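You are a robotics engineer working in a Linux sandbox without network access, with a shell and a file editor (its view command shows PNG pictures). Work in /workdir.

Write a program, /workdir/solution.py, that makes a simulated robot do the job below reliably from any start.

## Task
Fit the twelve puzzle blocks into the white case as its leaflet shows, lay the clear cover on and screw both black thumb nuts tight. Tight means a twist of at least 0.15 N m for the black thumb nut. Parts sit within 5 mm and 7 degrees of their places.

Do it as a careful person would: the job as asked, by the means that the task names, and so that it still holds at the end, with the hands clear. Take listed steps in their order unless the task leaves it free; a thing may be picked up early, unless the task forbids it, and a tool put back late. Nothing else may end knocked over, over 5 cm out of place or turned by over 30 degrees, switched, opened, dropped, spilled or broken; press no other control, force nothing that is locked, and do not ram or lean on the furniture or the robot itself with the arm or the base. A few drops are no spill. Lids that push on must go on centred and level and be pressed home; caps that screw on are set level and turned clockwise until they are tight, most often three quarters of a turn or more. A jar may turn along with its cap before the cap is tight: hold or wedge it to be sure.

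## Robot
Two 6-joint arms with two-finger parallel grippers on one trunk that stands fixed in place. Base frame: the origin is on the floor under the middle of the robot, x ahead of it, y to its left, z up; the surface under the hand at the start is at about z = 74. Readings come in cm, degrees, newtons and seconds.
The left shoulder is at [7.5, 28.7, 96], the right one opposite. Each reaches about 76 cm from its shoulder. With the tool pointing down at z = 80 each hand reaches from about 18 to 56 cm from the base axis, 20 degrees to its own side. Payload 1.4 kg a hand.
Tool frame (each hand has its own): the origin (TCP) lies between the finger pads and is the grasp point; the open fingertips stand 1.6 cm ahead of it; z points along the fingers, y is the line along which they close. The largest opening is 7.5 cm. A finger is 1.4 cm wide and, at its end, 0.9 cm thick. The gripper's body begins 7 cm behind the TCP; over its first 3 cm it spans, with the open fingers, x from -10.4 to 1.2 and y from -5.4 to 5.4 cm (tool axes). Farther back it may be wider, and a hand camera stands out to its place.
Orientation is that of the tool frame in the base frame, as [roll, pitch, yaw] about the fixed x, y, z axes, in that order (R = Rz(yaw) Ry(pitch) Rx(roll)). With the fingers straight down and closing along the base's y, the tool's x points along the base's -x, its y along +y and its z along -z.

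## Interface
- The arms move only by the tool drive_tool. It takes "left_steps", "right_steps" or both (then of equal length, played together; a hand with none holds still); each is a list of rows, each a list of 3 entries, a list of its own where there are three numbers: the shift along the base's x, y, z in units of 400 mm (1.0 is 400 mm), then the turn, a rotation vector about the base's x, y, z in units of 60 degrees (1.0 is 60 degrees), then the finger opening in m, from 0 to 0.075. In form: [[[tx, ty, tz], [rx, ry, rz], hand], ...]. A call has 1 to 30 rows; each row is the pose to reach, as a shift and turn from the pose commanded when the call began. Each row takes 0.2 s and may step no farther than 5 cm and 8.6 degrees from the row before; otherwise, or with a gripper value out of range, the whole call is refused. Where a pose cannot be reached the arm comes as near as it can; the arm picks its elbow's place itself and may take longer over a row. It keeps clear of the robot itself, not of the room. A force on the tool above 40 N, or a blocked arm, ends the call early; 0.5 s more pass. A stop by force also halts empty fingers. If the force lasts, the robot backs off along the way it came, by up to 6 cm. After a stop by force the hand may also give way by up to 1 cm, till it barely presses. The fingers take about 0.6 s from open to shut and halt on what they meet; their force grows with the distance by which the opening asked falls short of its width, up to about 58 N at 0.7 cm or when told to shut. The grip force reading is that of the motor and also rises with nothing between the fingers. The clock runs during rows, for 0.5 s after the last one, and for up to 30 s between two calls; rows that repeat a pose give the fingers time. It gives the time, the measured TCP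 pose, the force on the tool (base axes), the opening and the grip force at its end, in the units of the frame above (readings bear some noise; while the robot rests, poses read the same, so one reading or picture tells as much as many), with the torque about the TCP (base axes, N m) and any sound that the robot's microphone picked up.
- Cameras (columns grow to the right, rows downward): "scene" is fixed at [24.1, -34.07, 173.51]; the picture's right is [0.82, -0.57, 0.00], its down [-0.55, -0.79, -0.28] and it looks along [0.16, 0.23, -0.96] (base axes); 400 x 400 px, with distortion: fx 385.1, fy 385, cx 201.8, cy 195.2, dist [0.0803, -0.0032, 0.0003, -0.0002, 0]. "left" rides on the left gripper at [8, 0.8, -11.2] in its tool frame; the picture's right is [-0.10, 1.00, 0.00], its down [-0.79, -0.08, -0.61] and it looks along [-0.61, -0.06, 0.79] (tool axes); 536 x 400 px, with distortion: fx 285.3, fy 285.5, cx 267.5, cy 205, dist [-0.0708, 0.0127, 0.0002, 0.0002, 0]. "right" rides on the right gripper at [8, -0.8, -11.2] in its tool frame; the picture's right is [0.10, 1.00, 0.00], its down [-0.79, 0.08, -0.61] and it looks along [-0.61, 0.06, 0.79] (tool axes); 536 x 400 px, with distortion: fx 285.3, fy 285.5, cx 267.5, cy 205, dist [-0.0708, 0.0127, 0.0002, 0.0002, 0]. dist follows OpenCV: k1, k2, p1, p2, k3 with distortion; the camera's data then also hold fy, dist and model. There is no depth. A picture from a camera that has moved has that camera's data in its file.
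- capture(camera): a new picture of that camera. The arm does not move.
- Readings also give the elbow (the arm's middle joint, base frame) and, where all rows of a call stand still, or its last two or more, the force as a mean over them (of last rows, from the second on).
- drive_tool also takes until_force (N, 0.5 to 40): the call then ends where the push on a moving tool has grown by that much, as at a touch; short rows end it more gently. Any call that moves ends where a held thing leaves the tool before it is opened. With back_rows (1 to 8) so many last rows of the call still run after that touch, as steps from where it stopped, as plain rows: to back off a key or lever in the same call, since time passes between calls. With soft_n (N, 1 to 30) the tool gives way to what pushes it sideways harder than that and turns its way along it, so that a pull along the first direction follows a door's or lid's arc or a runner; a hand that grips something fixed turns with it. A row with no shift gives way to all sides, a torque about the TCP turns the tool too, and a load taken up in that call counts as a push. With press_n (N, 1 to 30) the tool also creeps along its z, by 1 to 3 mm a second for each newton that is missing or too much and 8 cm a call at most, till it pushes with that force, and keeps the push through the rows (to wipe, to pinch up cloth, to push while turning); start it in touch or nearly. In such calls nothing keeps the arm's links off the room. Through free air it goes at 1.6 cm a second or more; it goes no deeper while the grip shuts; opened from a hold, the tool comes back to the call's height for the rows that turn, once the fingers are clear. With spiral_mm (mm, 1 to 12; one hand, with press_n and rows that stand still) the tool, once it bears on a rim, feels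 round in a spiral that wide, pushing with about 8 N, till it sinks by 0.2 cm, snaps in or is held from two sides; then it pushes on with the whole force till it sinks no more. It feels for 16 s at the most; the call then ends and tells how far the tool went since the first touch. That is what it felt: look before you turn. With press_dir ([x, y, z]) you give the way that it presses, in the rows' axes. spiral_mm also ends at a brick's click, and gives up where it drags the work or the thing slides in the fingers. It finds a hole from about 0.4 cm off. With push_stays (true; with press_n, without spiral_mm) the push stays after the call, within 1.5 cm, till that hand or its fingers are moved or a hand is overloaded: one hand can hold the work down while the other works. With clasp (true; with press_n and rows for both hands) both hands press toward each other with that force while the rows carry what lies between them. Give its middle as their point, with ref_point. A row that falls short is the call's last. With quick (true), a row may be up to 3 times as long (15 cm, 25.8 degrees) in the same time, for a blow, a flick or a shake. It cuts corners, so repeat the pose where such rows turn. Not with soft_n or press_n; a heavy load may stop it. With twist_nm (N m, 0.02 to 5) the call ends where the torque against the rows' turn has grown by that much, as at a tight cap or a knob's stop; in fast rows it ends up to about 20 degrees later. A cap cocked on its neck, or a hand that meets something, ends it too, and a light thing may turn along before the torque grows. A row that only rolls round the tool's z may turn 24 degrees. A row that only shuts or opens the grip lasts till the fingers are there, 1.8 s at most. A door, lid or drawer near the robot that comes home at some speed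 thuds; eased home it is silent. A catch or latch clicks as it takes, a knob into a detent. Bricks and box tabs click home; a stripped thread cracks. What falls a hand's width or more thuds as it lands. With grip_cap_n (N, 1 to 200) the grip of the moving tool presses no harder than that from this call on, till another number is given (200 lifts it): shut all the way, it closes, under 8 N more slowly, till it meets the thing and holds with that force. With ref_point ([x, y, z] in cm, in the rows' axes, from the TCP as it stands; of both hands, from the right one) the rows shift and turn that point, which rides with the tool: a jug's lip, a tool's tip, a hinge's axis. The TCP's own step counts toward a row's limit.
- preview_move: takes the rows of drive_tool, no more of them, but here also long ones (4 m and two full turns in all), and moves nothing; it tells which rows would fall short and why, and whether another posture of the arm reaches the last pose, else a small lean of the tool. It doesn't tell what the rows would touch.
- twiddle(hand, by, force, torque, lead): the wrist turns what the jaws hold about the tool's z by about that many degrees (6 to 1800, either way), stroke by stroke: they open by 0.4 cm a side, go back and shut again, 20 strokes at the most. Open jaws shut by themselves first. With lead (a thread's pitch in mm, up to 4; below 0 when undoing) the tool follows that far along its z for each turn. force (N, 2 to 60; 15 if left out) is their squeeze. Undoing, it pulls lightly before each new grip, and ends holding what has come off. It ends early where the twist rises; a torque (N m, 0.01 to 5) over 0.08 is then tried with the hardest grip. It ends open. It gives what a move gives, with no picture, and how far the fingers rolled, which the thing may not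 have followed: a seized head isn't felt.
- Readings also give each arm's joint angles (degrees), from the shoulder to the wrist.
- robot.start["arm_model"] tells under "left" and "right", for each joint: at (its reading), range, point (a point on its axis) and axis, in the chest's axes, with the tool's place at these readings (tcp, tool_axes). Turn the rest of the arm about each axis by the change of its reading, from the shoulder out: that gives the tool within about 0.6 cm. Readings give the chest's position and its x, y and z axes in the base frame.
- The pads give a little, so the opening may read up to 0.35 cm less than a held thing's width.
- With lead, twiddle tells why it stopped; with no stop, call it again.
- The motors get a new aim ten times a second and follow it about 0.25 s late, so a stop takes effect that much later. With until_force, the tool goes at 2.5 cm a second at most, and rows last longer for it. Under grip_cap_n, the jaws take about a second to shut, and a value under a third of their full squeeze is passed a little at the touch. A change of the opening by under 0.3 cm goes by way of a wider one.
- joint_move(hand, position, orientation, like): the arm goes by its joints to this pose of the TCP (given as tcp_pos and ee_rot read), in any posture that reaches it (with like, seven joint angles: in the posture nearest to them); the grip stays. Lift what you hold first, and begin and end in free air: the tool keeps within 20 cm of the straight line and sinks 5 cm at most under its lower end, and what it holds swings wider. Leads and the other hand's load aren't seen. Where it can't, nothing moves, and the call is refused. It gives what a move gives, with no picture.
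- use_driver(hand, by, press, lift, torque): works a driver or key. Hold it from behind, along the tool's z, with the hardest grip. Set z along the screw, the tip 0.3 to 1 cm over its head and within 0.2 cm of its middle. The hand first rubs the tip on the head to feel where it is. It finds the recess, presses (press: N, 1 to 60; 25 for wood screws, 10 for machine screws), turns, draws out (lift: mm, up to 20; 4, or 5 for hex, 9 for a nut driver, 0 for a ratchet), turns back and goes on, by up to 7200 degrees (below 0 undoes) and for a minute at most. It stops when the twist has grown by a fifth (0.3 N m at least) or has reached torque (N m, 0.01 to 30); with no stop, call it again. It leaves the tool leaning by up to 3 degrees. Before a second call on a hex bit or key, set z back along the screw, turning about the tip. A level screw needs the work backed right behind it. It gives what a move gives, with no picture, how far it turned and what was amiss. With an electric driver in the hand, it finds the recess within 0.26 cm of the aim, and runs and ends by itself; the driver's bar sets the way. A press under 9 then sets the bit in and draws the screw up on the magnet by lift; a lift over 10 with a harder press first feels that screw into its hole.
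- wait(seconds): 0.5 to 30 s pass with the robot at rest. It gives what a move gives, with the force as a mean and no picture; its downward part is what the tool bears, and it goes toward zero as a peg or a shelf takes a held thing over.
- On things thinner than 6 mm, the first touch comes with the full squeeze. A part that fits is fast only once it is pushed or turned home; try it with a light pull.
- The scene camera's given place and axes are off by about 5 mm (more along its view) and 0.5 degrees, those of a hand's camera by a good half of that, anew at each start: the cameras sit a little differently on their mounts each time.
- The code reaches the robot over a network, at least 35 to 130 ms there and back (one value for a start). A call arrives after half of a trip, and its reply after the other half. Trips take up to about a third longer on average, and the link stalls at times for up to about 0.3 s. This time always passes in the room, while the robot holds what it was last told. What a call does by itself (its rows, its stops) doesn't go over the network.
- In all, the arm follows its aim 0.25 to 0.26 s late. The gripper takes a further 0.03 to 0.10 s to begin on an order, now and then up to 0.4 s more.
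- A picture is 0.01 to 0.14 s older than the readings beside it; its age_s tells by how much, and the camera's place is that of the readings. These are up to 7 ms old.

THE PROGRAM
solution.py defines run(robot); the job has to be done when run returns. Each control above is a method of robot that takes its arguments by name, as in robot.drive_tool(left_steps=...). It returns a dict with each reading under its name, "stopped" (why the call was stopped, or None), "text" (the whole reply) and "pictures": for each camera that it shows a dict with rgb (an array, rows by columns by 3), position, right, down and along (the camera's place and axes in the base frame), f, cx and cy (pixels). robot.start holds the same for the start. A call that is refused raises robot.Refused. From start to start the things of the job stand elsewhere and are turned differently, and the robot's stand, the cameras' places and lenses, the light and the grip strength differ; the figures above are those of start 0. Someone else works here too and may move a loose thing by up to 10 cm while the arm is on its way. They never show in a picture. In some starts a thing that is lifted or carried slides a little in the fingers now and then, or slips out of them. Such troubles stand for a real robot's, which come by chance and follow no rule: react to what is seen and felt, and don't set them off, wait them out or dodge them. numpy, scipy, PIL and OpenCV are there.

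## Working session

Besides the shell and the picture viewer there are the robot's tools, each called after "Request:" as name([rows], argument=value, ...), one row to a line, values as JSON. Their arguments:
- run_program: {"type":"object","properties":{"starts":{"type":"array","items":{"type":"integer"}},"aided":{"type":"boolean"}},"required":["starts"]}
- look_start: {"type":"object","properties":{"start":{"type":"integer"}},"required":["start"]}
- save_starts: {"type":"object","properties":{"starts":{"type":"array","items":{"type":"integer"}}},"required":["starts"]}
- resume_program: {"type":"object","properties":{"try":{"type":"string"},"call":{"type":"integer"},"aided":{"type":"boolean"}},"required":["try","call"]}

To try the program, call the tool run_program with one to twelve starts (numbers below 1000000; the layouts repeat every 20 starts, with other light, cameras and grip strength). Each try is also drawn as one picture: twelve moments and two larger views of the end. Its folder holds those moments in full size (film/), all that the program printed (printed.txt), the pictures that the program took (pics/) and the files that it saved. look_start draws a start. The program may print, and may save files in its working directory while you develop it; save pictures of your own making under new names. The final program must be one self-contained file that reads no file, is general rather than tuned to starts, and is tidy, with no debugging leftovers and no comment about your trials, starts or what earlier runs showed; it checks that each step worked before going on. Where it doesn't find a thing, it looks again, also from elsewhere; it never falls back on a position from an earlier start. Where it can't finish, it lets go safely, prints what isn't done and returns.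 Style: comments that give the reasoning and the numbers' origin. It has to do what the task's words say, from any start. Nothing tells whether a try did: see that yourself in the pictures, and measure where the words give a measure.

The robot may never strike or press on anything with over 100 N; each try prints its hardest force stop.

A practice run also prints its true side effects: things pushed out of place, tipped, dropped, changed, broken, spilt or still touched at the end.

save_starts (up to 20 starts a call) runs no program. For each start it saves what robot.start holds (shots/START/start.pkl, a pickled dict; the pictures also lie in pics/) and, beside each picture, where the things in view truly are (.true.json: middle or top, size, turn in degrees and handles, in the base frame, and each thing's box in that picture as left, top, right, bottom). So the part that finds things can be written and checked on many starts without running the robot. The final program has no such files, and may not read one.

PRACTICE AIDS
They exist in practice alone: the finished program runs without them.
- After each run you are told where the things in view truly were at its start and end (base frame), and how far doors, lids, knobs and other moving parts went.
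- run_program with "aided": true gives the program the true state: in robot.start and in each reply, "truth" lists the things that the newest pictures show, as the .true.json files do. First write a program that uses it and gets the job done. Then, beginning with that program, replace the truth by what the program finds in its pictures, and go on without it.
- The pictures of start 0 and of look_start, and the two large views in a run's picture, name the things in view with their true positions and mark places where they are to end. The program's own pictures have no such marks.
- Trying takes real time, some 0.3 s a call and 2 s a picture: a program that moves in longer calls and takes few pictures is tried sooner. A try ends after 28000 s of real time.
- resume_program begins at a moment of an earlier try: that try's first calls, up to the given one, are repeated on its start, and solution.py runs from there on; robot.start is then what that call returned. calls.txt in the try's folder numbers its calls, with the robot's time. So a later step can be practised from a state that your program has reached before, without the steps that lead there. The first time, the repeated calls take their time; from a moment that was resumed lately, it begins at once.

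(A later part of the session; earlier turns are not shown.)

```bash
cd /workdir; cat s/b_shapes.py; cat s/e_arm.py
```

```text
# -------------------------------------------------------------------------------------- shapes
# All sizes were measured in hand camera pictures. A shape's origin is the middle of its underside.

RED, YELLOW, GREEN, BLUE, WHITE, BLACK, GLASS, BENCH, HAND = range(9)
TINTS = np.array([[190, 50, 38], [200, 160, 30], [75, 145, 35], [35, 85, 165], [200, 197, 192],
                  [40, 40, 40], [130, 135, 110], [185, 168, 143]], float)

# The leaflet's view from above, far row first, and the order of its steps. The blocks go by their
# usual pentomino letters.
LAYOUT = ['IPPYYYYVVV',
          'IPPXYLLLLV',
          'IPXXXFZZLV',
          'ITWXFFFZUU',
          'ITWWNNFZZU',
          'TTTWWNNNUU']
ORDER = 'IPVYXLZFTUNW'
COLOURS = dict(I=RED, Y=RED, F=RED, U=RED, L=YELLOW, T=YELLOW, N=YELLOW,
               P=GREEN, Z=GREEN, W=GREEN, X=BLUE, V=BLUE)
CELL, BLOCK_HEIGHT = 1.6, 1.8
INSET = 0.075       # a block's edge shows this far inside its cells: half the play, and a bevel
CHAMFER = 0.22      # lead-in round a block's underside
FLOOR, WALL, BOSS, STUD_TOP = 0.6, 1.4, 2.45, 3.9       # heights in the case
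STUD_X = 9.8
PLATE, HANDLE_TOP = 0.45, 2.22                           # heights on the cover
NUT_RADIUS, NUT_HEIGHT = 1.27, 1.55


def rectangle(x0, x1, y0, y1):
    return np.array([[x0, y0], [x1, y0], [x1, y1], [x0, y1]], float)


def circle(radius, n):
    angles = np.arange(n) * 2 * np.pi / n
    return radius * np.c_[np.cos(angles), np.sin(angles)]


def prism_edges(outline, bottom, top, colour, rim_only=False):
    """Edges of a prism with an anticlockwise outline (clockwise for a hole).

    An edge is (start, end, the normals of its two faces, the ways across those faces), and a colour.
    """
    edges = []
    points = np.c_[outline, np.zeros(len(outline))]
    for a, b, c in zip(points, np.roll(points, -1, 0), np.roll(points, -2, 0)):
        along, onward = unit(b - a), unit(c - b)
        out = np.cross(along, UP)
        side = (top - bottom) * UP
        edges.append([a + top * UP, b + top * UP, UP, out, -out, -side])
        if not rim_only:
            edges.append([a + bottom * UP, b + bottom * UP, out, -UP, side, -out])
            if onward @ out < 0:
                edges.append([b + bottom * UP, b + top * UP, out, np.cross(onward, UP),
                              -along, onward])
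    return [(edge, colour) for edge in edges]


class Shape:
    """Boxes (low and high corner) that hide and hit other things, and edges to fit in pictures."""

    def __init__(self, colour, boxes, edges=(), period=360, is_round=False):
        self.colour, self.period, self.is_round = colour, period, is_round
        self.boxes = np.array(boxes, float)
        self.edges = np.array([edge for edge, _ in edges]).reshape(-1, 6, 3)
        self.edge_colours = np.array([colour for _, colour in edges])
        self.low, self.high = self.boxes[:, 0].min(0), self.boxes[:, 1].max(0)
        self.radius = np.linalg.norm(np.maximum(-self.low, self.high)[:2])
        if is_round:
            self.radius = self.high[0]
            self.hulls = [np.array([[*p, z] for p in circle(box[1, 0], 16) for z in box[:, 2]])
                          for box in self.boxes]
        else:
            self.hulls = [grid(*box.T).reshape(-1, 3) for box in self.boxes]
        self.corners = np.vstack(self.hulls)

    def distances(self, points):
        """How far points in the shape's own frame are from it; negative inside."""
        middle, half = self.boxes.mean(1), np.diff(self.boxes, axis=1)[:, 0] / 2
        beyond = np.abs(points[:, None] - middle) - half
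        if self.is_round:
            beyond[..., 0] = np.linalg.norm(points[:, None, :2], axis=2) - half[:, 0]
            beyond[..., 1] = -np.inf
        return (np.linalg.norm(np.maximum(beyond, 0), axis=2) + np.minimum(beyond.max(2), 0)).min(1)


class Block(Shape):
    def __init__(self, letter):
        cells = np.array([[column - 4.5, 2.5 - row] for row, line in enumerate(LAYOUT)
                          for column, c in enumerate(line) if c == letter])
        middle = (cells.min(0) + cells.max(0)) / 2
        cells -= middle
        filled = {tuple(cell) for cell in cells}
        self.cells = cells * CELL
        self.home = level(*middle * CELL, FLOOR)        # its place in the case
        self.outline = self.walk_round(filled)
        spans = [(a, b) for a in cells for b in cells if (a <= b).all()
                 and ((cells >= a) & (cells <= b)).all(1).sum() == np.prod(b - a + 1)]
        largest = [(a, b) for a, b in spans
                   if sum((c <= a).all() and (d >= b).all() for c, d in spans) == 1]
        half = CELL / 2 - INSET
        boxes = [[[*(a * CELL - half), CHAMFER], [*(b * CELL + half), BLOCK_HEIGHT]]
                 for a, b in largest]
        period = (90 if filled == {(-y, x) for x, y in filled} else
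                  180 if filled == {(-x, -y) for x, y in filled} else 360)
        colour = COLOURS[letter]
        super().__init__(colour, boxes, prism_edges(self.outline, CHAMFER, BLOCK_HEIGHT, colour),
                         period)

    @staticmethod
    def walk_round(filled):
        ways = {}
        for x, y in filled:
            for dx, dy in (1, 0), (0, 1), (-1, 0), (0, -1):
                if (x + dx, y + dy) not in filled:
                    ways[x + (dx + dy) / 2, y + (dy - dx) / 2] = np.array([-dy, dx])
        point, last, outline = np.array(min(ways)), np.array([0, -1]), []
        for _ in ways:
            way = ways[tuple(point)]
            if (way != last).any():
                inward = np.array([-way[1] - last[1], way[0] + last[0]])
                outline.append(point * CELL + INSET * inward)
            point, last = point + way, way
        return np.array(outline)


def case_shape():
    x, y, inner_x, inner_y = 10.97, 5.56, 8.05, 4.85
    boxes = [[[-x, -y, 0], [x, y, FLOOR]]]
    edges = (prism_edges(rectangle(-x, x, -y, y), 0, WALL, WHITE, True)
             + prism_edges(rectangle(-inner_x, inner_x, -inner_y, inner_y)[::-1], 0, WALL, WHITE,
                           True))
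    for s in -1, 1:
        boxes += [np.sort(np.array(box) * [s, s, 1], axis=0) for box in (
            [[-x, inner_y, 0], [x, y, WALL]], [[inner_x, -y, 0], [x, y, WALL]],
            [[9.1, -3.97, 0], [10.77, 3.97, BOSS]],
            [[STUD_X - 0.3, -0.3, 0], [STUD_X + 0.3, 0.3, STUD_TOP]])]
        edges += prism_edges(s * rectangle(9.1, 10.77, -3.97, 3.97), 0, BOSS, WHITE, True)
    return Shape(WHITE, boxes, edges, 180)


BLOCKS = {letter: Block(letter) for letter in ORDER}
CASE = case_shape()
HANDLE_X, HANDLE_Y = 2.16, 0.67
# The cover's boxes hold only its handle, since the clear plate hides nothing.
COVER = Shape(BLACK, [[[-HANDLE_X, -HANDLE_Y, PLATE], [HANDLE_X, HANDLE_Y, HANDLE_TOP]]],
              prism_edges(rectangle(-HANDLE_X, HANDLE_X, -HANDLE_Y, HANDLE_Y), PLATE, HANDLE_TOP,
                          BLACK)
              + prism_edges(rectangle(-11, 11, -5.4, 5.4), 0.07, PLATE, GLASS), 180)
COVER_PLATE = Shape(GLASS, [[[-11, -5.4, 0], [11, 5.4, PLATE]]])
NUT_DISC = 0.56     # the knurled disc stands on a narrower hub
NUT = Shape(BLACK, [[[-NUT_RADIUS, -NUT_RADIUS, NUT_DISC], [NUT_RADIUS, NUT_RADIUS, NUT_HEIGHT]]],
            prism_edges(circle(NUT_RADIUS, 24), NUT_DISC, NUT_HEIGHT, BLACK)
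            + prism_edges(circle(0.32, 10)[::-1], 0, NUT_HEIGHT, BLACK, True), is_round=True)

# The leaflet is 42 cm wide and leans back by 18 degrees; the next job's stands 15 cm to its right.
# Both are given in that leaning frame, from the middle of the foot.
LEAFLET_LEAN = 18
LEAFLETS = Shape(WHITE, [[[0, -21, 0], [14, 21, 36]], [[-0.5, -90, 0], [14, -35.5, 45]]])
# From the same point, level: the wall, the rack on the left and the next job's parts on the right.
ROOM = Shape(BENCH, [[[15, -99, 0], [30, 99, 99]], [[-45, 47, -9], [30, 60, 99]],
                     [[-35, -99, 0], [15, -39, 2]], [[-35, -99, 0], [15, -48, 8]]])
# The part of the bench that belongs to this job, as far as the yellow tape.
BENCH_X, BENCH_Y = (-34.0, 13.5), (-35.5, 35.5)

# Cross sections of a finger from its tip up: tool z, x from, x to, thickness.
TIP = 1.6
FINGER = np.array([[TIP, -0.49, 0.57, 0.27], [0.54, -1.52, 0.57, 0.47], [-1.12, -2.61, 0.57, 0.75],
                   [-4.06, -4.54, 0.6, 1.97], [-5.2, -5.4, 0.6, 2.4], [-7.0, -6.7, 0.8, 2.4]])
PALM = np.array([[-9.0, -4.8, -11.0], [0.7, 4.8, -6.3]])


def finger_sections(opening):
    """Corners of the sections in the tool frame, by finger, section and corner."""
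    return np.array([[[[x, s * (opening / 2 + y), z] for x in (x0, x1) for y in (0, thickness)]
                      for z, x0, x1, thickness in FINGER] for s in (-1, 1)])




    def picture(self):
        return View(self.robot.capture(camera=self.side)['pictures'][self.side], self)

    def play(self, path, opening=None, **options):
        """Drives through a list of joint angles, a row each. Gives why it was stopped, or None."""
        if opening is not None:
            self.aimed_opening = min(opening, 7.5)
        poses = [forward(self.side, q) for q in path]
        for first in range(0, len(poses), 20):
            steps = [gap(self.commanded, T) for T in poses[first:first + 20]]
            rows = [[(step[:3] / 40).tolist(), (np.degrees(step[3:]) / 60).tolist(),
                     max(self.aimed_opening, 0) / 100] for step in steps]
            reply = self.robot.drive_tool(**{self.side + '_steps': rows}, **options)
            self.read(reply)
            self.commanded = poses[first + len(rows) - 1]
            stopped = reply['stopped'] or ('out of reach' if 'out of reach' in reply['text'] else None)
            if stopped:
                self.commanded = self.read_pose
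                return stopped
        return None

    @property
    def aim(self):
        return backward(self.side, self.commanded)

    def rows(self, start, end, step):
        """Joint angles from start to end, at most step cm and 7.5 degrees of the tool apart."""
        for n in itertools.count(1):
            path = np.linspace(start, end, n + 1)
            poses = [forward(self.side, q) for q in path]
            if all(distance(a, b) < step and angle_between(a, b) < 7.5
                   for a, b in zip(poses, poses[1:])):
                return list(path[1:])

    def grip(self, opening):
        return self.play([self.aim], opening)
```

```bash
cd /workdir; cat s/c_vision.py
```

```text
# -------------------------------------------------------------------------------------- vision

class View:
    """One picture of a hand camera, with each pixel sorted by its colour."""

    def __init__(self, picture, arm):
        self.arm, self.opening = arm, arm.opening
        self.rgb = picture['rgb']
        self.size = np.array(self.rgb.shape[1::-1])
        self.focal = np.array([picture['f'], picture['fy']])
        self.centre = np.array([picture['cx'], picture['cy']])
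        self.lens = np.array(picture['dist'], float)
        self.q = backward(arm.side, read_camera(picture) @ inverse(arm.told_mount))
        # Paint has a saturation over 0.55 and the bench one under 0.4, whatever the colour cast.
        hue, saturation, value = cv2.split(cv2.cvtColor(self.smooth() / 255, cv2.COLOR_RGB2HSV))
        hue = (hue + 30) % 360 - 30
        vivid = (saturation > 0.52) & (saturation * value > 0.09)
        self.label = np.where(value < 0.3, BLACK, BENCH).astype(np.uint8)
        for colour, (low, high) in enumerate([(-15, 20), (30, 62), (78, 130), (195, 240)]):
            self.label[vivid & (hue > low) & (hue < high)] = colour
        self.tints = TINTS.copy()
        for colour in range(4):
            core = cv2.erode(np.uint8(self.label == colour), np.ones((5, 5))) > 0
            if core.sum() > 100:
                self.tints[colour] = np.median(self.rgb[core], 0)

    def smooth(self):
        return cv2.GaussianBlur(self.rgb.astype(np.float32), (0, 0), 0.7)

    def project(self, points):
        """Pixels of points in the camera's frame, with OpenCV's model of distortion."""
        x = points[..., :2] / np.maximum(points[..., 2:], 1e-3)
        squares = np.minimum(x * x, 2.5)        # the polynomial folds back far outside the picture
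        r = squares.sum(-1, keepdims=True)
        k = self.lens
        return (x * (1 + k[0] * r + k[1] * r * r) + 2 * x[..., :1] * x[..., 1:] * k[2:4]
                + (r + 2 * squares) * k[[3, 2]]) * self.focal + self.centre

    def rays(self, pixels):
        rays = np.c_[(pixels - self.centre) / self.focal, np.ones(len(pixels))]
        for _ in range(4):
            rays[:, :2] += (pixels - self.project(rays)) / self.focal
        return rays

    def gradients(self, points, normals):
        """How many pixels along the normals the points move for each cm in the camera's frame."""
        pixels = self.project(points)
        return np.stack([((self.project(points + step) - pixels) * normals).sum(1) / 1e-3
                         for step in np.eye(3) * 1e-3], 1)

    def labels_at(self, pixels):
        return sample(self.label, pixels, cv2.INTER_NEAREST, HAND)

    def silhouette(self, hulls, grow=0):
        """Mask of convex sets of points in the camera's frame."""
        mask = np.zeros(self.label.shape, np.uint8)
        for hull in hulls:
            if hull[:, 2].min() > 1:
                fill_hull(mask, self.project(hull).clip(-2000, 2000))
        return cv2.dilate(mask, np.ones((2 * grow + 1, 2 * grow + 1))) > 0

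    def hide_hand(self):
        sections = finger_sections(self.opening)
        hulls = [finger[i:i + 2].reshape(-1, 3) for finger in sections
                 for i in range(len(FINGER) - 1)] + [grid(*PALM.T).reshape(-1, 3)]
        to_camera = inverse(self.arm.mount)
        self.label[self.silhouette([apply(to_camera, hull) for hull in hulls], 2)] = HAND

    def blueness(self):
        rgb = self.smooth() + 1
        return np.log(rgb[..., 2] / rgb[..., 0])

    def likeness(self, colour):
        """Image of how well each pixel suits a colour: 1 yes, -1 no, 0 hidden by the hand."""
        suits = self.label == colour
        if colour > BLUE:
            value, bluer = self.smooth().max(2), self.blueness() - self.arm.bench_blueness
            bench = value[(self.label == BENCH) & (np.abs(bluer) < 0.05)]
            value /= np.percentile(bench, 70) if len(bench) > 2000 else 170
            # White is some 15 % bluer than the beige bench; the floor is too, but far darker.
            # Gloss lifts black to at most half the brightness of the bench.
            suits = (self.label > BLUE) & ((bluer > 0.08) & (value > 0.75) if colour == WHITE
                                           else value < 0.55)
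        return np.where(self.label == HAND, 0, np.where(suits, 1, -1)).astype(np.float32)


def read_camera(picture):
    u, _, vt = np.linalg.svd(np.c_[picture['right'], picture['down'], picture['along']])
    return pose(u @ vt, picture['position'])


def sample(image, pixels, mode=cv2.INTER_LINEAR, outside=0):
    pixels = pixels.astype(np.float32).clip(-1e4, 1e4)
    return cv2.remap(image, pixels[..., 0], pixels[..., 1], mode, borderValue=outside)


def fill_hull(mask, points):
    hull = cv2.convexHull(np.round(points * 8).astype(np.int32))
    cv2.fillConvexPoly(mask, hull, 1, shift=3)


def cast(bodies, rays):
    """Depth and number of the body that each ray hits. A body is a shape and its camera pose."""
    depth, which = np.full(len(rays), np.inf), np.full(len(rays), -1)
    for i, (shape, T) in enumerate(bodies):
        origin, ways = -T[:3, 3] @ T[:3, :3], rays @ T[:3, :3] + 1e-12
        a, b = (shape.low - origin) / ways, (shape.high - origin) / ways
        near = np.nonzero(np.minimum(a, b).max(1) <= np.maximum(a, b).min(1))[0]
        ways = ways[near]
        for low, high in shape.boxes:
            a, b = (low - origin) / ways, (high - origin) / ways
            enter, leave = np.minimum(a, b), np.maximum(a, b)
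            if shape.is_round:
                squared = (ways[:, :2] ** 2).sum(1)
                middle = -ways[:, :2] @ origin[:2] / squared
                chord = middle ** 2 - (origin[:2] @ origin[:2] - high[0] ** 2) / squared
                half = np.sign(chord) * np.sqrt(np.abs(chord))
                enter[:, 0], leave[:, 0] = middle - half, middle + half
            enter = enter.max(1)
            hit = (enter <= leave.min(1)) & (enter > 0) & (enter < depth[near])
            depth[near[hit]], which[near[hit]] = enter[hit], i
    return depth, which


class Edges:
    """Points every 4 pixels along the visible edges of some bodies, and where the picture has them.

    Each point has its body's number, its place in the camera's frame, a normal in the picture that
    points into its face, the offset along it at which an edge was found, and a weight (0: none).
    """

    def __init__(self, view, bodies, screens, up, reach):
        self.view = view
        self.lay_out(bodies, screens, up)
        self.offset = self.weight = self.telling = None
        if len(self.body):
            self.measure(reach)

    def lay_out(self, bodies, screens, up):
        view = self.view
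        body = np.concatenate([np.full(len(s.edges), i) for i, (s, _) in enumerate(bodies)])
        colour = np.concatenate([s.edge_colours for s, _ in bodies])
        curved = np.array([s.is_round for s, _ in bodies])[body]
        edges = np.vstack([s.edges @ T[:3, :3].T + np.outer([1, 1, 0, 0, 0, 0], T[:3, 3])
                           for s, T in bodies])
        # An edge with one face in view is an outline. With two it is a crease, which shows only
        # where one of them faces up into the light and the other does not.
        faces = np.einsum('nfi,ni->nf', edges[:, 2:4], edges[:, 0]) < 0
        upward = edges[:, 2:4] @ up
        crease = faces.all(1)
        second = np.where(crease, upward[:, 1] > upward[:, 0], faces[:, 1])
        inward = np.where(second[:, None], edges[:, 5], edges[:, 4])
        usable = faces.any(1) & (edges[:, :2, 2].max(1) > 4)
        usable &= ~crease | (np.abs(upward[:, 0] - upward[:, 1]) > 0.5) & (colour != GLASS)
        start, span = edges[:, 0], edges[:, 1] - edges[:, 0]
        middle = start + span / 2
        length = 10 * np.linalg.norm(view.project(middle + span / 10) - view.project(middle), axis=1)
        length = np.clip(length, 1e-3, 400)
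        end = np.where(curved, 0, 2.5)          # corners are blurred, so they are left out
        count = np.where(usable, np.ceil((length - 2 * end - 1) / 4), 0).clip(0).astype(int)
        e = np.repeat(np.arange(len(edges)), count)
        k = np.arange(len(e)) - np.repeat(np.cumsum(count) - count, count)
        share = (end[e] + (k + 0.5) / count[e] * (length - 2 * end)[e]) / length[e]
        place = start[e] + span[e] * share[:, None]
        pixel = view.project(place)
        inside = (place[:, 2] > 4) & (pixel > 4).all(1) & (pixel < view.size - 5).all(1)
        e, place, pixel = e[inside], place[inside], pixel[inside]
        self.body = body[e]
        if not len(e):
            return
        normal = unit(view.project(place + 0.01 * unit(span[e])) - pixel)[:, ::-1] * [-1, 1]
        breadth = 100 * ((view.project(place + 0.01 * inward[e]) - pixel) * normal).sum(1)
        normal *= np.sign(breadth + 1e-12)[:, None]
        beside = pixel[:, None] + np.array([0, 2.5, -2.5])[:, None] * normal[:, None]
        rays = view.rays(beside.reshape(-1, 2))
        rays[::3] = place / place[:, 2:]
        depth, which = (a.reshape(-1, 3) for a in cast(bodies + screens, rays))
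        own = which == self.body[:, None]
        clear = depth > place[:, 2:] - 0.03
        keep = clear[:, 0] & (clear | own).all(1) & (own[:, 2] | ~crease[e])
        keep &= (view.labels_at(beside) != HAND).all(1)
        keep &= (np.abs(breadth) > 4) | (colour[e] == GLASS)        # or it blurs into the next edge
        behind = np.array([s.colour for s, _ in bodies + screens] + [BENCH])[which[:, 2]]
        # The clear plate shows only against the bench, and a colour against itself only as a lit
        # face against a shaded one.
        keep &= (colour[e] != GLASS) | (which[:, 1:] < 0).all(1)
        keep &= (colour[e] != behind) | (np.where(second, upward[:, 1], upward[:, 0])[e] > 0.7)
        self.body, self.place, self.pixel, self.normal, self.colour, self.behind = (
            a[keep] for a in (self.body, place, pixel, normal, colour[e], behind))

    def measure(self, reach):
        view, colour, behind = self.view, self.colour, self.behind
        steps = np.arange(-reach - 3, reach + 3.01, 0.5)
        line = self.pixel[:, None] + steps[None, :, None] * self.normal[:, None]
        across = self.normal[:, None, ::-1] * [-1, 1]
        rgb = view.rgb.astype(np.float32)
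        profile = sum(sample(rgb, line + k * across) for k in (-1.2, 0, 1.2)) / 3
        # Each edge is sought in a mix of the channels that rises toward its face. For paint that
        # is the part of its colour which the background lacks, so shadows make no edge.
        tint, other = view.tints[colour], unit(view.tints[behind])
        mix = tint - (tint * other).sum(1, keepdims=True) * other
        mix[colour == WHITE] = np.where((behind == BLUE)[colour == WHITE, None], [1, 0, 0], UP)
        mix[colour == BLACK] = -1
        mix[colour == GLASS] = [-1, 0.9, 0]
        alike = (colour == behind) & (colour != WHITE)
        mix[alike] = tint[alike]
        rise = 2 * gaussian_filter1d(np.einsum('nsc,nc->ns', profile, unit(mix)), 1.2, order=1)
        k = np.arange(5, len(steps) - 5)
        labels, value = view.labels_at(line), profile.max(2)
        inner, outer = labels[:, k + 5], labels[:, k - 5]
        colour, behind, alike = colour[:, None], behind[:, None], alike[:, None]
        fits = np.select(
            [colour <= BLUE, colour == WHITE, colour == GLASS],
            [(inner == colour) & ((outer == colour) == alike),
             (inner == BENCH) & ((outer > BLUE) | (behind <= BLUE)),
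             (inner == BENCH) & (outer == BENCH)],
            (inner > BLUE) & np.where(alike, value[:, k + 5] < 120,
                                      value[:, k + 5] < 0.7 * value[:, k - 5]))
        peak = (rise[:, k] >= rise[:, k - 1]) & (rise[:, k] > rise[:, k + 1]) & (rise[:, k] > 2.5)
        score = np.where(peak & fits & (inner != HAND) & (outer != HAND),
                         np.sqrt(np.abs(rise[:, k])) * np.exp(-0.5 * (steps[k] / reach) ** 2), 0)
        rows, best = np.arange(len(score)), k[score.argmax(1)]
        self.offset = steps[best] + 0.5 * vertex(*(rise[rows, best + i] for i in (-1, 0, 1)))
        self.weight = (score.max(1) > 0) * np.clip(rise[rows, best] / 8, 0, 1)
        # A point that is not found speaks against its body, unless it cannot be expected to show:
        # a crease, the clear plate, or black on black.
        middle = len(steps) // 2
        self.telling = ~alike[:, 0] & ((self.weight > 0) | (self.colour != GLASS) & (
            (self.colour != BLACK) | (value[:, middle - 8:middle + 8].max(1) > 90)))


def vertex(before, at, after):
    """Where the parabola through three samples peaks, in steps from the middle one."""
    return 0.5 * np.clip((before - after) / np.minimum(before - 2 * at + after, -1e-6), -1, 1)


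def fit_mount(views, told):
    """The camera's true pose on the gripper, from the outline of the empty fingers.

    It is told some 3 mm off, which would go straight into every grasp.
    """
    chain = np.array([[-3.88, 0, -3.06], [-1.52, 0, 0.54], [-0.49, 0, TIP], [0.57, 0, TIP],
                      [0.57, 0.27, TIP], [0.57, 0.75, -1.12], [0.6, 1.97, -4.06]])
    outline = np.vstack([np.hstack([a + (b - a) * (np.arange(n)[:, None] + 0.5) / n,
                                    np.tile(b - a, (n, 1))])
                         for a, b, n in zip(chain, chain[1:], (10, 3, 2, 1, 10, 10))])

    def outline_in(view, mount):
        points = np.vstack([(outline[:, :3] + [0, view.opening / 2, 0]) * [1, s, 1] for s in (1, -1)])
        ways = np.vstack([outline[:, 3:] * [s, 1, s] for s in (1, -1)])
        points, ways = apply(inverse(mount), points), ways @ mount[:3, :3]
        pixels = view.project(points)
        return points, pixels, unit(view.project(points + 0.01 * ways) - pixels)[:, ::-1] * [-1, 1]

    shifts = grid(*[np.arange(-1.05, 1.06, 0.15)] * 3).reshape(-1, 3)
    score = -0.02 * len(views) * (shifts ** 2).sum(1)
    for view in views:
        points, _, normals = outline_in(view, told)
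        pixels = view.project(points - (shifts @ told[:3, :3])[:, None])
        dark = np.float32(view.label == BLACK)
        score += (sample(dark, pixels + 2.5 * normals) - sample(dark, pixels - 2.5 * normals)).mean(1)
    # Unknowns: the mount's twist, and how far blur makes dark things look thinner (pixels).
    x = np.r_[shifts[score.argmax()], np.zeros(4)]
    prior = np.diag(np.array([0.3, 0.3, 0.3, 0.005, 0.005, 0.005, 0.3]) ** -2.0)
    for reach in 6, 4, 3, 2, 2:
        mount, H, b = nudged(told, x[:6]), prior.copy(), -prior @ x
        for view in views:
            points, pixels, normals = outline_in(view, mount)
            steps = np.arange(-reach - 3, reach + 3.01, 0.5)
            value = sample(np.float32(view.rgb.max(2)),
                           pixels[:, None] + steps[None, :, None] * normals[:, None])
            fall = -2 * gaussian_filter1d(value, 1.0, order=1)
            rows, best = np.arange(len(fall)), 6 + fall[:, 6:-6].argmax(1)
            offset = steps[best] + 0.5 * vertex(*(fall[rows, best + i] for i in (-1, 0, 1))) - x[6]
            weight = ((fall[rows, best] > 12) & (value[rows, best + 5] < 80)) \
                / (1 + (offset / (0.3 * reach)) ** 2)
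            g = view.gradients(points, normals) @ mount[:3, :3].T
            J = np.c_[-g, -np.cross(points @ mount[:3, :3].T, g), np.ones(len(g))]
            H, b = H + J.T @ (weight[:, None] * J), b + J.T @ (weight * offset)
        x = x + np.linalg.solve(H, b)
    return nudged(told, x[:6])


def find_leaflet(views, case):
    """x of the leaflet's foot and y of its middle: where white paper borders on the brown bench."""
    slope = ry(LEAFLET_LEAN)[:, 2]
    images = [(view, np.float32(np.where(view.label == HAND, np.nan,
                                         view.blueness() > view.arm.bench_blueness + 0.07)))
              for view in views]

    def contrast(inside, outside):
        total = 0
        for view, white in images:
            to_camera = inverse(view.arm.true_pose(view.q, view.arm.errors) @ view.arm.mount)
            a, b = (sample(white, view.project(apply(to_camera, points)), outside=np.nan)
                    for points in (inside, outside))
            total = total + np.nansum(a - b, 1)
        return total

    xs, ys = case[0, 3] + np.arange(16, 33, 0.2), case[1, 3] + np.arange(-12, 12, 0.2)
    foot = grid(xs, case[1, 3] + np.arange(-14, 15), [TABLE])[:, :, 0]
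    x = xs[sum(contrast(foot + (0.5 + d) * slope, foot - [d, 0, 0]) for d in (0.4, 1, 2)).argmax()]
    middle = grid([x], ys, [TABLE])[0] + np.arange(1, 16, 0.5)[:, None] * slope
    y = ys[sum(contrast(middle + [0, s * (21 - d), 0], middle + [0, s * (21 + d), 0])
               for d in (0.4, 1) for s in (-1, 1)).argmax()]
    return level(x, y, TABLE)


def match(view, camera, likeness, shapes, middle, reach, pixel_size):
    """The best (score up to 1, shape, pose) for some shapes lying flat within reach of middle.

    The picture is laid onto the plane of the shapes' tops and compared with their silhouettes:
    the inside has to have the colour, and a band of 3 pixels round it should not.
    """
    eye, plane = camera[:3, 3], middle[2] + min(shapes[0].high[2], BLOCK_HEIGHT)
    half = int((max(shape.radius for shape in shapes) + 2.5) / pixel_size)
    slack = int(reach / pixel_size)
    axis = np.arange(-half - slack, half + slack + 1) * pixel_size
    points = grid(middle[0] + axis, middle[1] + axis, [plane])[:, :, 0]
    patch = sample(likeness, view.project(apply(inverse(camera), points)))
    band = cv2.getStructuringElement(cv2.MORPH_ELLIPSE, (7, 7))
    best = (-1, None, None)
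    for shape in shapes:
        for yaw in [0] if shape.is_round else range(0, shape.period, 4 if shape is CASE else 10):
            T, mask = level(*middle, yaw), np.zeros((2 * half + 1,) * 2, np.uint8)
            for hull in shape.hulls:
                rays = apply(T, hull) - eye
                spots = eye + rays * (plane - eye[2]) / rays[:, 2:] - middle
                fill_hull(mask, spots[:, 1::-1] / pixel_size + half)
            template = 1.5 * mask.astype(np.float32) - 0.5 * cv2.dilate(mask, band)
            scores = cv2.matchTemplate(patch, template.astype(np.float32), cv2.TM_CCORR)
            _, score, _, (j, i) = cv2.minMaxLoc(scores / np.abs(template).sum())
            if score > best[0]:
                best = (score, shape, shifted(T, [(i - slack) * pixel_size,
                                                  (j - slack) * pixel_size, 0]))
    return best


def blobs(view, camera, mask, height, whole_only):
    """Middles (on the plane at that height) and areas in cm^2 of the patches in a mask."""
    count, numbers, stats, middles = cv2.connectedComponentsWithStats(np.uint8(mask))
    rim = cv2.dilate(np.uint8(view.label == HAND), np.ones((3, 3)), borderValue=1) > 0
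    cut = set(numbers[rim].tolist()) if whole_only else ()
    for number, area, pixel in zip(range(count), stats[:, cv2.CC_STAT_AREA], middles):
        if number and area > 40 and number not in cut:
            ray = camera[:3, :3] @ view.rays(pixel[None])[0]
            # Flatter than 22 degrees, the sides of a thing hide too much of its outline.
            if unit(ray)[2] < -0.37:
                depth = (height - camera[2, 3]) / ray[2]
                yield camera[:3, 3] + depth * ray, area * (depth / view.focal[0]) ** 2 / -ray[2]
```

```bash
cd /workdir; cat s/d_world.py
```

```text
# ------------------------------------------------------------------------ what is known, and how well

class Thing:
    def __init__(self, name, shape, slot):
        self.name, self.shape, self.slot = name, shape, slot
        self.local = None       # pose in the base frame or, while it is held, in the tool frame
        self.holder = None
        self.sure = False       # it was where expected in the last picture that should show it
        self.flat = True        # known to lie level on what carries it
        self.in_case = False
        self.seen_in = None     # the last picture that showed it well

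    @property
    def pose(self):
        return self.holder.pose @ self.local if self.holder else self.local


class World:
    """Kalman filter over the errors of both arms and the poses of all things."""

    def __init__(self, arms):
        self.arms = arms
        shapes = {**BLOCKS, 'case': CASE, 'cover': COVER, 'first nut': NUT, 'second nut': NUT}
        n = len(Arm.SPREAD)
        for i, arm in enumerate(arms):
            arm.slot = slice(i * n, (i + 1) * n)
        self.things = {name: Thing(name, shape, slice(2 * n + 6 * i, 2 * n + 6 * i + 6))
                       for i, (name, shape) in enumerate(shapes.items())}
        self.case, self.cover = self.things['case'], self.things['cover']
        self.leaflet = None     # level frame at the middle of its foot
        self.forget_certainty()

    def known(self):
        return [thing for thing in self.things.values() if thing.local is not None]

    def fixtures(self):
        if self.leaflet is None:
            return []
        return [(LEAFLETS, self.leaflet @ pose(ry(LEAFLET_LEAN), 0)), (ROOM, self.leaflet)]

    def review(self, views):
        """Goes through the first pictures afresh, now that their edges are known to pair up.

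        The first big corrections leave a bias in a linearised filter. The second pass sheds it,
        and the third settles the state after the arms' errors were drawn back toward zero.
        """
        for last in False, True:
            self.forget_certainty()
            pull = np.concatenate([arm.errors / arm.SPREAD ** 2 for arm in self.arms])
            for view in views:
                self.observe(view)
            if not last:
                self.change(-self.P[:, :len(pull)] @ pull)

    def change(self, x):
        for arm in self.arms:
            arm.errors += x[arm.slot]
        for thing in self.known():
            thing.local = nudged(thing.local, x[thing.slot])

    def forget_certainty(self):
        self.P = np.diag(np.concatenate([Arm.SPREAD] * 2 + [np.zeros(6)] * len(self.things)) ** 2)
        for thing in self.known():
            self.reset(thing, thing.local, 3, 15)

    def reset(self, thing, local, shift, turn, flat=True):
        """Starts a thing afresh at a pose that is good to about that shift and turn."""
        thing.local, thing.flat = local, flat
        self.P[thing.slot], self.P[:, thing.slot] = 0, 0
        self.disturb(thing, shift, turn)

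    def freedom(self, thing):
        """The ways in which a thing can move, as columns of twists over the whole state."""
        G = np.zeros((len(self.P), 6))
        G[thing.slot] = np.eye(6)
        if thing is self.case:
            for other in self.known():
                if other.in_case and not other.holder:
                    G[other.slot] = np.eye(6)
                    G[other.slot][:3, 3:] = np.cross((other.local - thing.local)[:3, 3], np.eye(3))
        return G * ([1, 1, 0, 0, 0, not thing.shape.is_round] if thing.flat else 1)

    def disturb(self, thing, shift, turn):
        G = self.freedom(thing) * np.repeat([shift, np.radians(turn)], 3)
        self.P += G @ G.T

    def arm_moved(self, arm, q):
        """What the arm's error model misses stays the same only over some 15 degrees of travel."""
        kept = 0.9 * np.exp(-np.linalg.norm(q - arm.q_seen) / 15)
        arm.q_seen = q
        rest = slice(arm.slot.stop - 6, arm.slot.stop)
        arm.errors[-6:] *= kept
        self.P[rest] *= kept
        self.P[:, rest] *= kept
        self.P[rest, rest] += np.diag((1 - kept ** 2) * Arm.SPREAD[-6:] ** 2)

    def observe(self, view, rough=False):
        """Takes in a picture. Rough: the arm is too little known to tell where the edges are."""
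        self.arm_moved(view.arm, view.q)
        fit = Fit(self, view)
        if not rough:
            fit.follow_edges((8, 5, 3, 2))
        tried = []
        for _ in range(3 if rough else 1):
            wanted = [thing for thing in self.things.values()
                      if not (thing.holder or thing in tried or thing in fit.confirmed)
                      and (rough or not thing.sure or thing in fit.missed)]
            found = self.search(view, fit, wanted)
            if not found:
                break
            fit.take_finds(found, rough)
            fit.follow_edges((10, 7, 5, 3, 2))
            tried += found
        fit.commit()

    def within_bench(self, point):
        if self.leaflet is None:
            return 15 < point[0] < 85 and abs(point[1]) < 55
        x, y, _ = point - self.leaflet[:3, 3]
        return -38 < x < 16 and abs(y) < 41 and not (x > 0 and abs(y) < 20)

    def search(self, view, fit, wanted):
        """Looks all over a picture for some things, and gives a rough pose for each that is there."""
        camera, best = fit.camera(), {}
        for colour in {thing.shape.colour for thing in wanted}:
            likeness = view.likeness(colour)
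            kin = [thing for thing in self.things.values() if thing.shape.colour == colour]
            likeness[view.silhouette([apply(fit.in_camera(thing, camera), hull) for thing in kin
                                      if thing in fit.confirmed for hull in thing.shape.hulls], 2)] = 0
            shapes = list(dict.fromkeys(thing.shape for thing in kin if thing not in fit.confirmed))
            if colour == WHITE:
                hits = [match(view, camera, likeness, shapes, np.array([38, 0, TABLE]), 24, 0.4)]
            else:
                # Part of the handle would pass for a nut, so black patches count only whole.
                hits = [match(view, camera, likeness, shapes, np.r_[middle[:2], TABLE], 2, 0.2)
                        for middle, area in blobs(view, camera, likeness > 0, TABLE + 1,
                                                  colour == BLACK)
                        if 4 < area < 60 and self.within_bench(middle)]
            for score, shape, T in sorted(hits, key=lambda hit: -hit[0]):
                owners = [t for t in wanted if t.shape is shape and t not in best]
                if owners and score > (0.55 if colour == WHITE else 0.68):
                    best[min(owners, key=lambda t: 6 if t.local is None else distance(t.local, T))] = T
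        return best


class Fit:
    """The update of the filter by one picture: x is the change to the state, found by iterating."""

    def __init__(self, world, view):
        self.world, self.view, self.arm = world, view, view.arm
        self.x = np.zeros(len(world.P))
        self.confirmed, self.missed, self.former = [], [], {}
        self.jumps, self.solution = {}, None

    def tool(self, step=0):
        return self.arm.true_pose(self.view.q, self.arm.errors + self.x[self.arm.slot] + step)

    def camera(self):
        return self.tool() @ self.arm.mount

    def in_camera(self, thing, camera):
        frame = self.arm.mount if thing.holder else camera
        return inverse(frame) @ nudged(thing.local, self.x[thing.slot])

    def bodies(self):
        """The things that may be in the picture, and their poses in the camera's frame."""
        camera, near = self.camera(), {}
        for thing in self.world.known():
            if thing.holder in (None, self.arm):
                T = self.in_camera(thing, camera)
                room = T[2, 3] + 2 * thing.shape.radius + 3 * (thing.shape is COVER) * thing.shape.radius
                if abs(T[0, 3]) < 1.1 * room and abs(T[1, 3]) < 0.8 * room and T[2, 3] < 65:
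                    near[thing] = T
        return near

    def solve(self, near, body, place, normal, offset, weight, scale):
        """One Gauss-Newton step on offsets in the picture that are good to about scale pixels."""
        world, arm = self.world, self.arm
        tool = self.tool()
        camera = tool @ arm.mount
        g = self.view.gradients(place, normal) @ camera[:3, :3].T
        lever = place @ camera[:3, :3].T
        by_errors = np.array([gap(camera, self.tool(step) @ arm.mount) * 1e4
                              for step in np.eye(len(arm.errors)) * 1e-4]).T
        J = np.zeros((len(g), len(self.x)))
        J[:, arm.slot] = -np.c_[g, np.cross(lever, g)] @ by_errors
        for i, (thing, T) in enumerate(near.items()):
            own = body == i
            axes = tool[:3, :3] if thing.holder else np.eye(3)
            moment = np.cross(lever[own] - camera[:3, :3] @ T[:3, 3], g[own])
            J[own, thing.slot] = np.c_[g[own] @ axes, moment @ axes]
            if thing.holder:
                J[own, arm.slot] = 0
        # Any thing may have been bumped or have slid in the fingers. Each is first allowed a jump;
        # that allowance then shrinks to the jump that the edges really ask for, mostly to nothing.
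        G = np.hstack([world.freedom(thing) * np.repeat([1, 1 / thing.shape.radius], 3)
                       for thing in near])
        jump = np.array([self.jumps.get(thing, 0.3) for thing in near])
        used = np.nonzero(J.any(0))[0]
        J, target, residual = J[:, used], offset + J @ self.x, offset
        for i in range(7):
            w = weight / (0.6 * scale) ** 2 / (1 + (residual / (scale * (0.8 if i < 2 else 0.4))) ** 2) ** 2
            H, spread = J.T @ (w[:, None] * J), np.repeat(jump ** 2, 6)
            P = world.P + (G * spread) @ G.T
            gain = np.linalg.inv(np.eye(len(used)) + H @ P[np.ix_(used, used)])
            pull = gain @ (J.T @ (w * target))
            self.x = P[:, used] @ pull
            residual = target - J @ self.x[used]
            jump = np.sqrt(0.01 ** 2 + ((spread * (pull @ G[used])).reshape(-1, 6) ** 2).sum(1) / 2)
        self.solution = P - P[:, used] @ gain @ H @ P[used]
        return residual

    def take_finds(self, found, rough):
        """Brings the state to where a search has found things."""
        camera, again = self.camera(), {}
        for thing, T in found.items():
            like = -90 if thing.local is None else heading(thing.local)
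            T = level(*T[:3, 3], like + (0 if thing.shape.is_round else
                                         wrap(heading(T) - like, thing.shape.period)))
            if rough and thing.local is not None and distance(T, thing.local) < 10 \
                    and angle_between(T, thing.local) < 30:
                again[thing] = inverse(camera) @ T
            else:
                self.former[thing] = thing.local
                self.world.reset(thing, T, 3, 15)
                self.x[thing.slot] = 0
                again[thing] = inverse(camera) @ T
        for thing in self.confirmed:
            again[thing] = self.in_camera(thing, camera)
        # The corners of each find are drawn to the pixels at which they were found.
        corners = [np.repeat(grid(*np.c_[t.shape.low, t.shape.high]).reshape(-1, 3), 2, 0) for t in again]
        goal = np.vstack([self.view.project(apply(T, c)) for T, c in zip(again.values(), corners)])
        body, normal = np.repeat(np.arange(len(again)), 16), np.tile(np.eye(2), (8 * len(again), 1))
        for scale in (80, 30, 12) if rough else ():
            camera = self.camera()
            near = {thing: self.in_camera(thing, camera) for thing in again}
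            place = np.vstack([apply(T, c) for T, c in zip(near.values(), corners)])
            offset = ((goal - self.view.project(place)) * normal).sum(1)
            self.solve(near, body, place, normal, offset, np.full(len(body), (scale / 12) ** 2), scale)

    def follow_edges(self, reaches):
        """Fits all edges, seeking ever nearer, and sorts the things into confirmed and missed."""
        self.missed = []
        for reach in reaches:
            near = self.bodies()
            if not near:
                return
            camera = self.camera()
            edges = Edges(self.view, [(thing.shape, T) for thing, T in near.items()],
                          [(shape, inverse(camera) @ T) for shape, T in self.world.fixtures()[:1]],
                          camera[2, :3], reach)
            if not len(edges.body):
                return
            data = edges.body, edges.place, edges.normal, edges.offset
            residual = self.solve(near, *data, edges.weight, reach)
        good = (edges.weight > 0) & (np.abs(residual) < 1.5)
        self.confirmed, self.support = [], {}
        for i, thing in enumerate(near):
            own = (edges.body == i) & edges.telling
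            if own.sum() >= 10:
                self.support[thing] = good[own].mean(), own.sum()
                needed = 0.75 if thing in self.former and thing.shape.radius < 10 else 0.6
                (self.confirmed if good[own].mean() > needed else self.missed).append(thing)
        doubtful = [i for i, thing in enumerate(near) if thing not in self.confirmed]
        weight = edges.weight * ~np.isin(edges.body, doubtful)
        if weight.any():
            edges.offset[:] = residual
            self.solve(near, *data, weight, reach)
        else:
            self.x[:], self.solution = 0, None

    def commit(self):
        world = self.world
        if self.solution is not None:
            world.P = (self.solution + self.solution.T) / 2
            world.change(self.x)
        for thing in self.confirmed:
            thing.sure, thing.seen_in = True, self.view
        for thing in self.missed:
            thing.sure = False
        for thing, former in self.former.items():
            if thing in self.confirmed:
                thing.in_case = False
            else:
                thing.local = former
```

```bash
cd /workdir; cat s/f_plan.py; cat t4.py; cat t1.py; cat ed.py dbg.py tr.py
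```

```text
# ------------------------------------------------------------------------------------ planning

def hand_points(opening):
    """Points over the hand in the tool frame, each with the room that it needs round it.

    The fingers are taken 1.4 cm wide and 0.9 cm thick at least, as the robot's description has it.
    """
    points = []
    for z in [*np.arange(TIP, -1.2, -0.4), -2, -3, -4, -5, -6]:
        x0, x1, thickness = (np.interp(-z, -FINGER[:, 0], FINGER[:, i]) for i in (1, 2, 3))
        for x in np.linspace(min(x0, -0.7), 0.7, 4):
            points += [[x, s * (opening / 2 + y), z, 0.25 * max(0, -z - 1)]
                       for s in (-1, 1) for y in (0, max(thickness, 0.9))]
    palm = grid(np.linspace(-10.4, 1.2, 5), np.linspace(-5.4, 5.4, 5), [-7, -10], [1.0])
    camera_and_motor = [[8.5, 0, -12, 4], [4, 0, -13, 3], [-4.4, 0, -13, 5.5], [-4.4, 0, -17, 5.5]]
    return np.vstack([points, palm.reshape(-1, 4), camera_and_motor])


HAND_SHUT = hand_points(0)
HAND_GROWTH = hand_points(1) - HAND_SHUT


def surface_points(shape):
    """Points along the edges of a shape, no more than 5 mm apart."""
    return np.vstack([np.linspace(a, b, int(np.linalg.norm(b - a) / 0.5) + 1, endpoint=False)
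                      for a, b in shape.edges[:, :2]])


class Obstacles:
    """Everything that an arm has to keep clear of, but for some things."""

    def __init__(self, world, without=()):
        self.bodies = world.fixtures()
        for thing in world.known():
            if thing not in without and not thing.holder:
                self.bodies += [(shape, thing.local) for shape in
                                ([COVER, COVER_PLATE] if thing.shape is COVER else [thing.shape])]
        self.inverses = [inverse(T) for _, T in self.bodies]
        self.middles = np.array([T[:3, 3] for _, T in self.bodies]).reshape(-1, 3)
        self.radii = np.array([shape.radius + shape.high[2] for shape, _ in self.bodies])

    def room(self, points, needed=0, most=2.0):
        """The least distance from some points to any obstacle, up to most."""
        needed = np.broadcast_to(needed, len(points))
        near = np.linalg.norm(points[:, None] - self.middles, axis=2) - needed[:, None] \
            < self.radii + most
        for i in np.nonzero(near.any(0))[0]:
            local = apply(self.inverses[i], points[near[:, i]])
            most = min(most, (self.bodies[i][0].distances(local) - needed[near[:, i]]).min())
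        return most

    def clearance(self, arm, q, tool, opening, load=None):
        """Room left round an arm in a pose. A load is a set of points in the tool frame."""
        hand = HAND_SHUT + opening * HAND_GROWTH
        elbow, pitch, yaw = joint_points(arm.side, q + arm.errors[:6])
        points = np.vstack([apply(tool, hand[:, :3]), np.linspace(elbow, pitch, 5), yaw])
        needed = np.r_[hand[:, 3], [5.0] * 6]
        if load is not None:
            points, needed = np.vstack([points, apply(tool, load)]), np.r_[needed, np.zeros(len(load))]
        return min(self.room(points, needed), (points[:, 2] - needed).min() - TABLE)


class Grasp:
    """A way to hold a thing: the tool's pose in the thing's frame, and the width between the pads."""

    def __init__(self, shape, middle, width, yaw, tilt, depth, cost):
        R = rz(yaw) @ ry(-tilt) @ DOWN
        # The pads are to meet the thing round that middle, with their lowest corner at that depth.
        corner = R @ [0.57 * np.sign(tilt), 0, TIP]
        sideways = (R @ [-0.15, 0, TIP - 0.3])[:2]
        self.tool = pose(R, [*(middle - sideways), shape.high[2] - depth - corner[2]])
        self.width, self.tilt = width, tilt
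        self.cost = cost + (tilt / 25) ** 2
        self.opening = min(width + 1.4, 7.5)


TILTS = (0, 12, -12, 22, 32, 42)        # leaning the fingers outward adds up to 17 cm of reach


def block_grasps(block, depth):
    """Grasps across every straight run of cells that leave the fingers clear of the block."""
    grasps = []
    for yaw in 0, 90, 180, 270:
        turn = rz(yaw)[:2, :2]
        cells = np.round(block.cells @ turn, 2)         # x along the pads, y from pad to pad
        runs = set()
        for x, y in cells:
            line = set(cells[cells[:, 0] == x, 1])
            low = high = y
            while round(low - CELL, 2) in line:
                low = round(low - CELL, 2)
            while round(high + CELL, 2) in line:
                high = round(high + CELL, 2)
            runs.add((x, low, high))
        for x, low, high in sorted(runs):
            width = high - low + CELL - 0.1
            for shift, tilt in itertools.product((0, -0.3, 0.3), TILTS if width < 7 else ()):
                off_centre = abs(x + shift - cells[:, 0].mean())
                grasp = Grasp(block, turn @ [x + shift, (low + high) / 2], width, yaw, tilt, depth,
                              0.25 * off_centre ** 2 + abs(shift) + 0.3 * (width > 6))
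                if all(block.distances(apply(grasp.tool, (HAND_SHUT + w * HAND_GROWTH)[:, :3])).min()
                       > 0.12 for w in (width + 0.3, grasp.opening)):
                    grasps.append(grasp)
    return grasps


def grasps_for(shape, depth):
    if shape is NUT:
        return [Grasp(NUT, np.zeros(2), 2.55, yaw, tilt, depth, 0)
                for yaw in range(0, 360, 15) for tilt in TILTS]
    if shape is COVER:
        return [Grasp(COVER, np.zeros(2), 4.4 if yaw % 180 else 1.4, yaw, tilt, depth, 0)
                for yaw in (0, 90, 180, 270) for tilt in TILTS]
    return block_grasps(shape, depth)


def strain(arm, obstacles, tool, opening, least_room):
    """What speaks against working at a tool pose and above it; infinite if it cannot be done."""
    if joint_margin(backward(arm.side, tool) - arm.errors[:6]) < -5:
        return np.inf
    q = arm.joints_for(tool)
    margin = min(joint_margin(q), joint_margin(arm.joints_for(shifted(tool, 4 * UP))))
    if margin < 3:
        return np.inf
    room = obstacles.clearance(arm, q, tool, opening)
    if room < least_room:
        return np.inf
    return (max(0, 20 - margin) / 12) ** 2 + (max(0, least_room + 0.4 - room) / 0.4) ** 2


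import sys,pickle,time
for f in 'a_geom b_shapes c_vision d_world e_arm f_plan'.split(): exec(compile(open(f's/{f}.py').read(),f,'exec'))
exec(open('dbg.py').read())
from tr import truth
NAMES=dict(straight='I',squat='P',branched='Y',corner='V',elbow='L',cross='X',forked='F',zigzag='Z',arch='U',hammer='T',stair='W',stepped='N')
class R: pass
def make(s):
    r=R();r.start=pickle.load(open(f'shots/{s}/start.pkl','rb'));arms=[Arm(r,'left'),Arm(r,'right')];w=World(arms);T=truth(s)
    f=lambda t,y=None:level(*t['centre'][:2],74,t['yaw'] if y is None else -90+wrap(t['yaw']+90,180))
    for n,k in NAMES.items(): w.things[k].local=f(T[n])
    w.case.local=f(T['puzzle case'],1);w.cover.local=f(T['window cover'],1)
    for n,t in zip(('first nut','second nut'),T['nuts']): w.things[n].local=f(t)
    a=arms[0];v=View(r.start['pictures']['scene'],a);cam=read_camera(r.start['pictures']['scene'])
    a.bench_blueness=np.percentile(sample(v.blueness(),v.project(apply(inverse(cam),grid(np.arange(33,53),np.arange(-26,27),[74])[:,:,0]))),15)
    class A: errors=0;mount=np.eye(4);bench_blueness=a.bench_blueness;true_pose=lambda q,e:cam
    v.arm=A;w.leaflet=find_leaflet([v],w.case.local)
    return w
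if __name__=='__main__':
  t0=time.time();G={n:grasps_for(BLOCKS[n],.7) for n in ORDER};print({n:len(g) for n,g in G.items()},time.time()-t0)
  GN=grasps_for(NUT,.9);GC=grasps_for(COVER,1.2)
  for s in range(20):
    w=make(s);o='';t0=time.time()
    for n in [*ORDER,'cover','first nut','second nut']:
        t=w.things[n];ob=Obstacles(w,[t]);g=G.get(n,GC if n=='cover' else GN)
        F=[(c+x.cost,a,x) for a in w.arms for x in g for c in [strain(a,ob,t.local@x.tool,x.opening,.25)] if c<np.inf]
        if n in G or n=='cover':
            goal=w.case.local@(t.shape.home if n in G else level(0,0,BOSS))
            D=[c+strain(a,ob,goal@level(0,0,.9*(n in G),y)@x.tool,x.width+.6,.05) for c,a,x in F for y in range(0,360,t.shape.period)]
            t.local=goal;d=min(D,default=np.inf)
        else: d=0
        o+=' %s:%s'%(n[:2],'NONE' if not F else '%.1f'%d if d<np.inf else '-(%.1f)'%min(f[0] for f in F))
    print(s,(w.leaflet-w.case.local)[:2,3],o,'%.0fs'%(time.time()-t0))
import sys,pickle,time
for f in 'a_geom b_shapes c_vision d_world e_arm'.split(): exec(compile(open(f's/{f}.py').read(),f,'exec'))
exec(open('dbg.py').read())
out=pickle.load(open('fit6c.pkl','rb'))
class R: pass
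ims=[]
for s in map(int,sys.argv[1:]):
    W,res=out[s];r=R();r.start=pickle.load(open(f'shots/{s}/start.pkl','rb'))
    arms=[Arm(r,'left'),Arm(r,'right')];w=World(arms);V={};t0=time.time()
    for a in arms:
        a.opening=7.5;V[a]=[View(r.start['pictures'][a.side],a)]
        for e in res:
            if e['side']==a.side and e['tag']=='v': a.opening=e['o'][a.side+'_grip_width'];V[a].append(View(e['pic'],a))
        a.adapt_to(V[a][:5])
        for v in V[a][5:]: v.hide_hand()
    o=''
    for k in range(23):
        for a in arms:
            if k>=len(V[a]): continue
            v=V[a][k];w.observe(v,k<4);bad=[x for x in LAST['txt'].split() if int(x.replace('*',':').split(':')[1].split('/')[0])<62]
            if bad: o+=' | %s%d %s'%(a.side[0],k,' '.join(bad))
            for t,T in v.near.items():
                if any(x.startswith(t.name[:2]+':') for x in bad) and k>3 and T[2,3]>5:
                    u=v.project(T[:3,3]);im=np.pad(draw(v,2),((150,150),(150,150),(0,0)));x,y=(2*(v.size-u)).clip(0,2*v.size).astype(int);ims.append(im[y:y+300,x:x+300])
    E=np.array([np.r_[(t.local-W[n])[:2,3]*10,wrap(heading(t.local)-heading(W[n]),90)] for n,t in w.things.items() if n in W and t.local is not None])
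    print(s,'%.0fs'%(time.time()-t0),len(w.known()),len(E),E.mean(0),E.std(0),o)
show(ims[::max(1,len(ims)//18)][:18],6)
def sub(f,a,b):
    f='/workdir/s/'+f+'.py';s=open(f).read();assert s.count(a)==1,(f,a[:60],s.count(a));open(f,'w').write(s.replace(a,b))
def between(f,a,b,new):
    f='/workdir/s/'+f+'.py';s=open(f).read();assert s.count(a)==1,(f,a,s.count(a));i=s.index(a);j=s.index(b,i+1) if b else len(s);open(f,'w').write(s[:i]+new+s[j:])
from PIL import Image
np.set_printoptions(precision=2,suppress=True,linewidth=200)
LAST={}
_commit=Fit.commit
def commit(s):
    LAST['txt']=' '.join('%s%s%d/%d'%(t.name[:2],'*' if t in s.former else ':',a*100,n) for t,(a,n) in getattr(s,'support',{}).items())
    s.view.camera=s.camera();s.view.near=s.bodies();_commit(s)
Fit.commit=commit
def draw(view,scale=2,near=None):
    im=cv2.resize(view.rgb,None,fx=scale,fy=scale,interpolation=cv2.INTER_CUBIC)
    m=cv2.resize(np.uint8(view.label==HAND),None,fx=scale,fy=scale,interpolation=cv2.INTER_NEAREST);im[cv2.dilate(m,np.ones((3,3)))>m]=(255,128,0)
    near=near or view.near
    if near:
      e=Edges(view,[(t.shape,T) for t,T in near.items()],[],view.camera[2,:3],2)
      if len(e.body):
        for u,ww,dd in zip(e.pixel,e.weight,e.offset):
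            x,y=np.round((u+.5)*scale-.5).astype(int);im[y:y+2,x:x+2]=(255,0,255) if ww==0 else (0,255,255) if abs(dd)<.8 else (0,0,0)
    return im[::-1,::-1]
def show(ims,cols=2):
    ims=list(ims)
    while len(ims)%cols: ims.append(ims[0]*0)
    Image.fromarray(np.vstack([np.hstack(ims[i:i+cols]) for i in range(0,len(ims),cols)])).save('/workdir/v/a.png')
import json,pickle
def truth(s):
    T={}
    for c in ['scene','left','right']:
        for t in json.load(open(f'/workdir/shots/{s}/pics/000_{c}.true.json'))['things']:
            n=t['name'].replace(' puzzle block','')
            if 'nut' in n:
                T.setdefault('nuts',[])
                if not any(q['centre']==t['centre'] for q in T['nuts']): T['nuts'].append(t)
            else: T[n]=t
    return T
```

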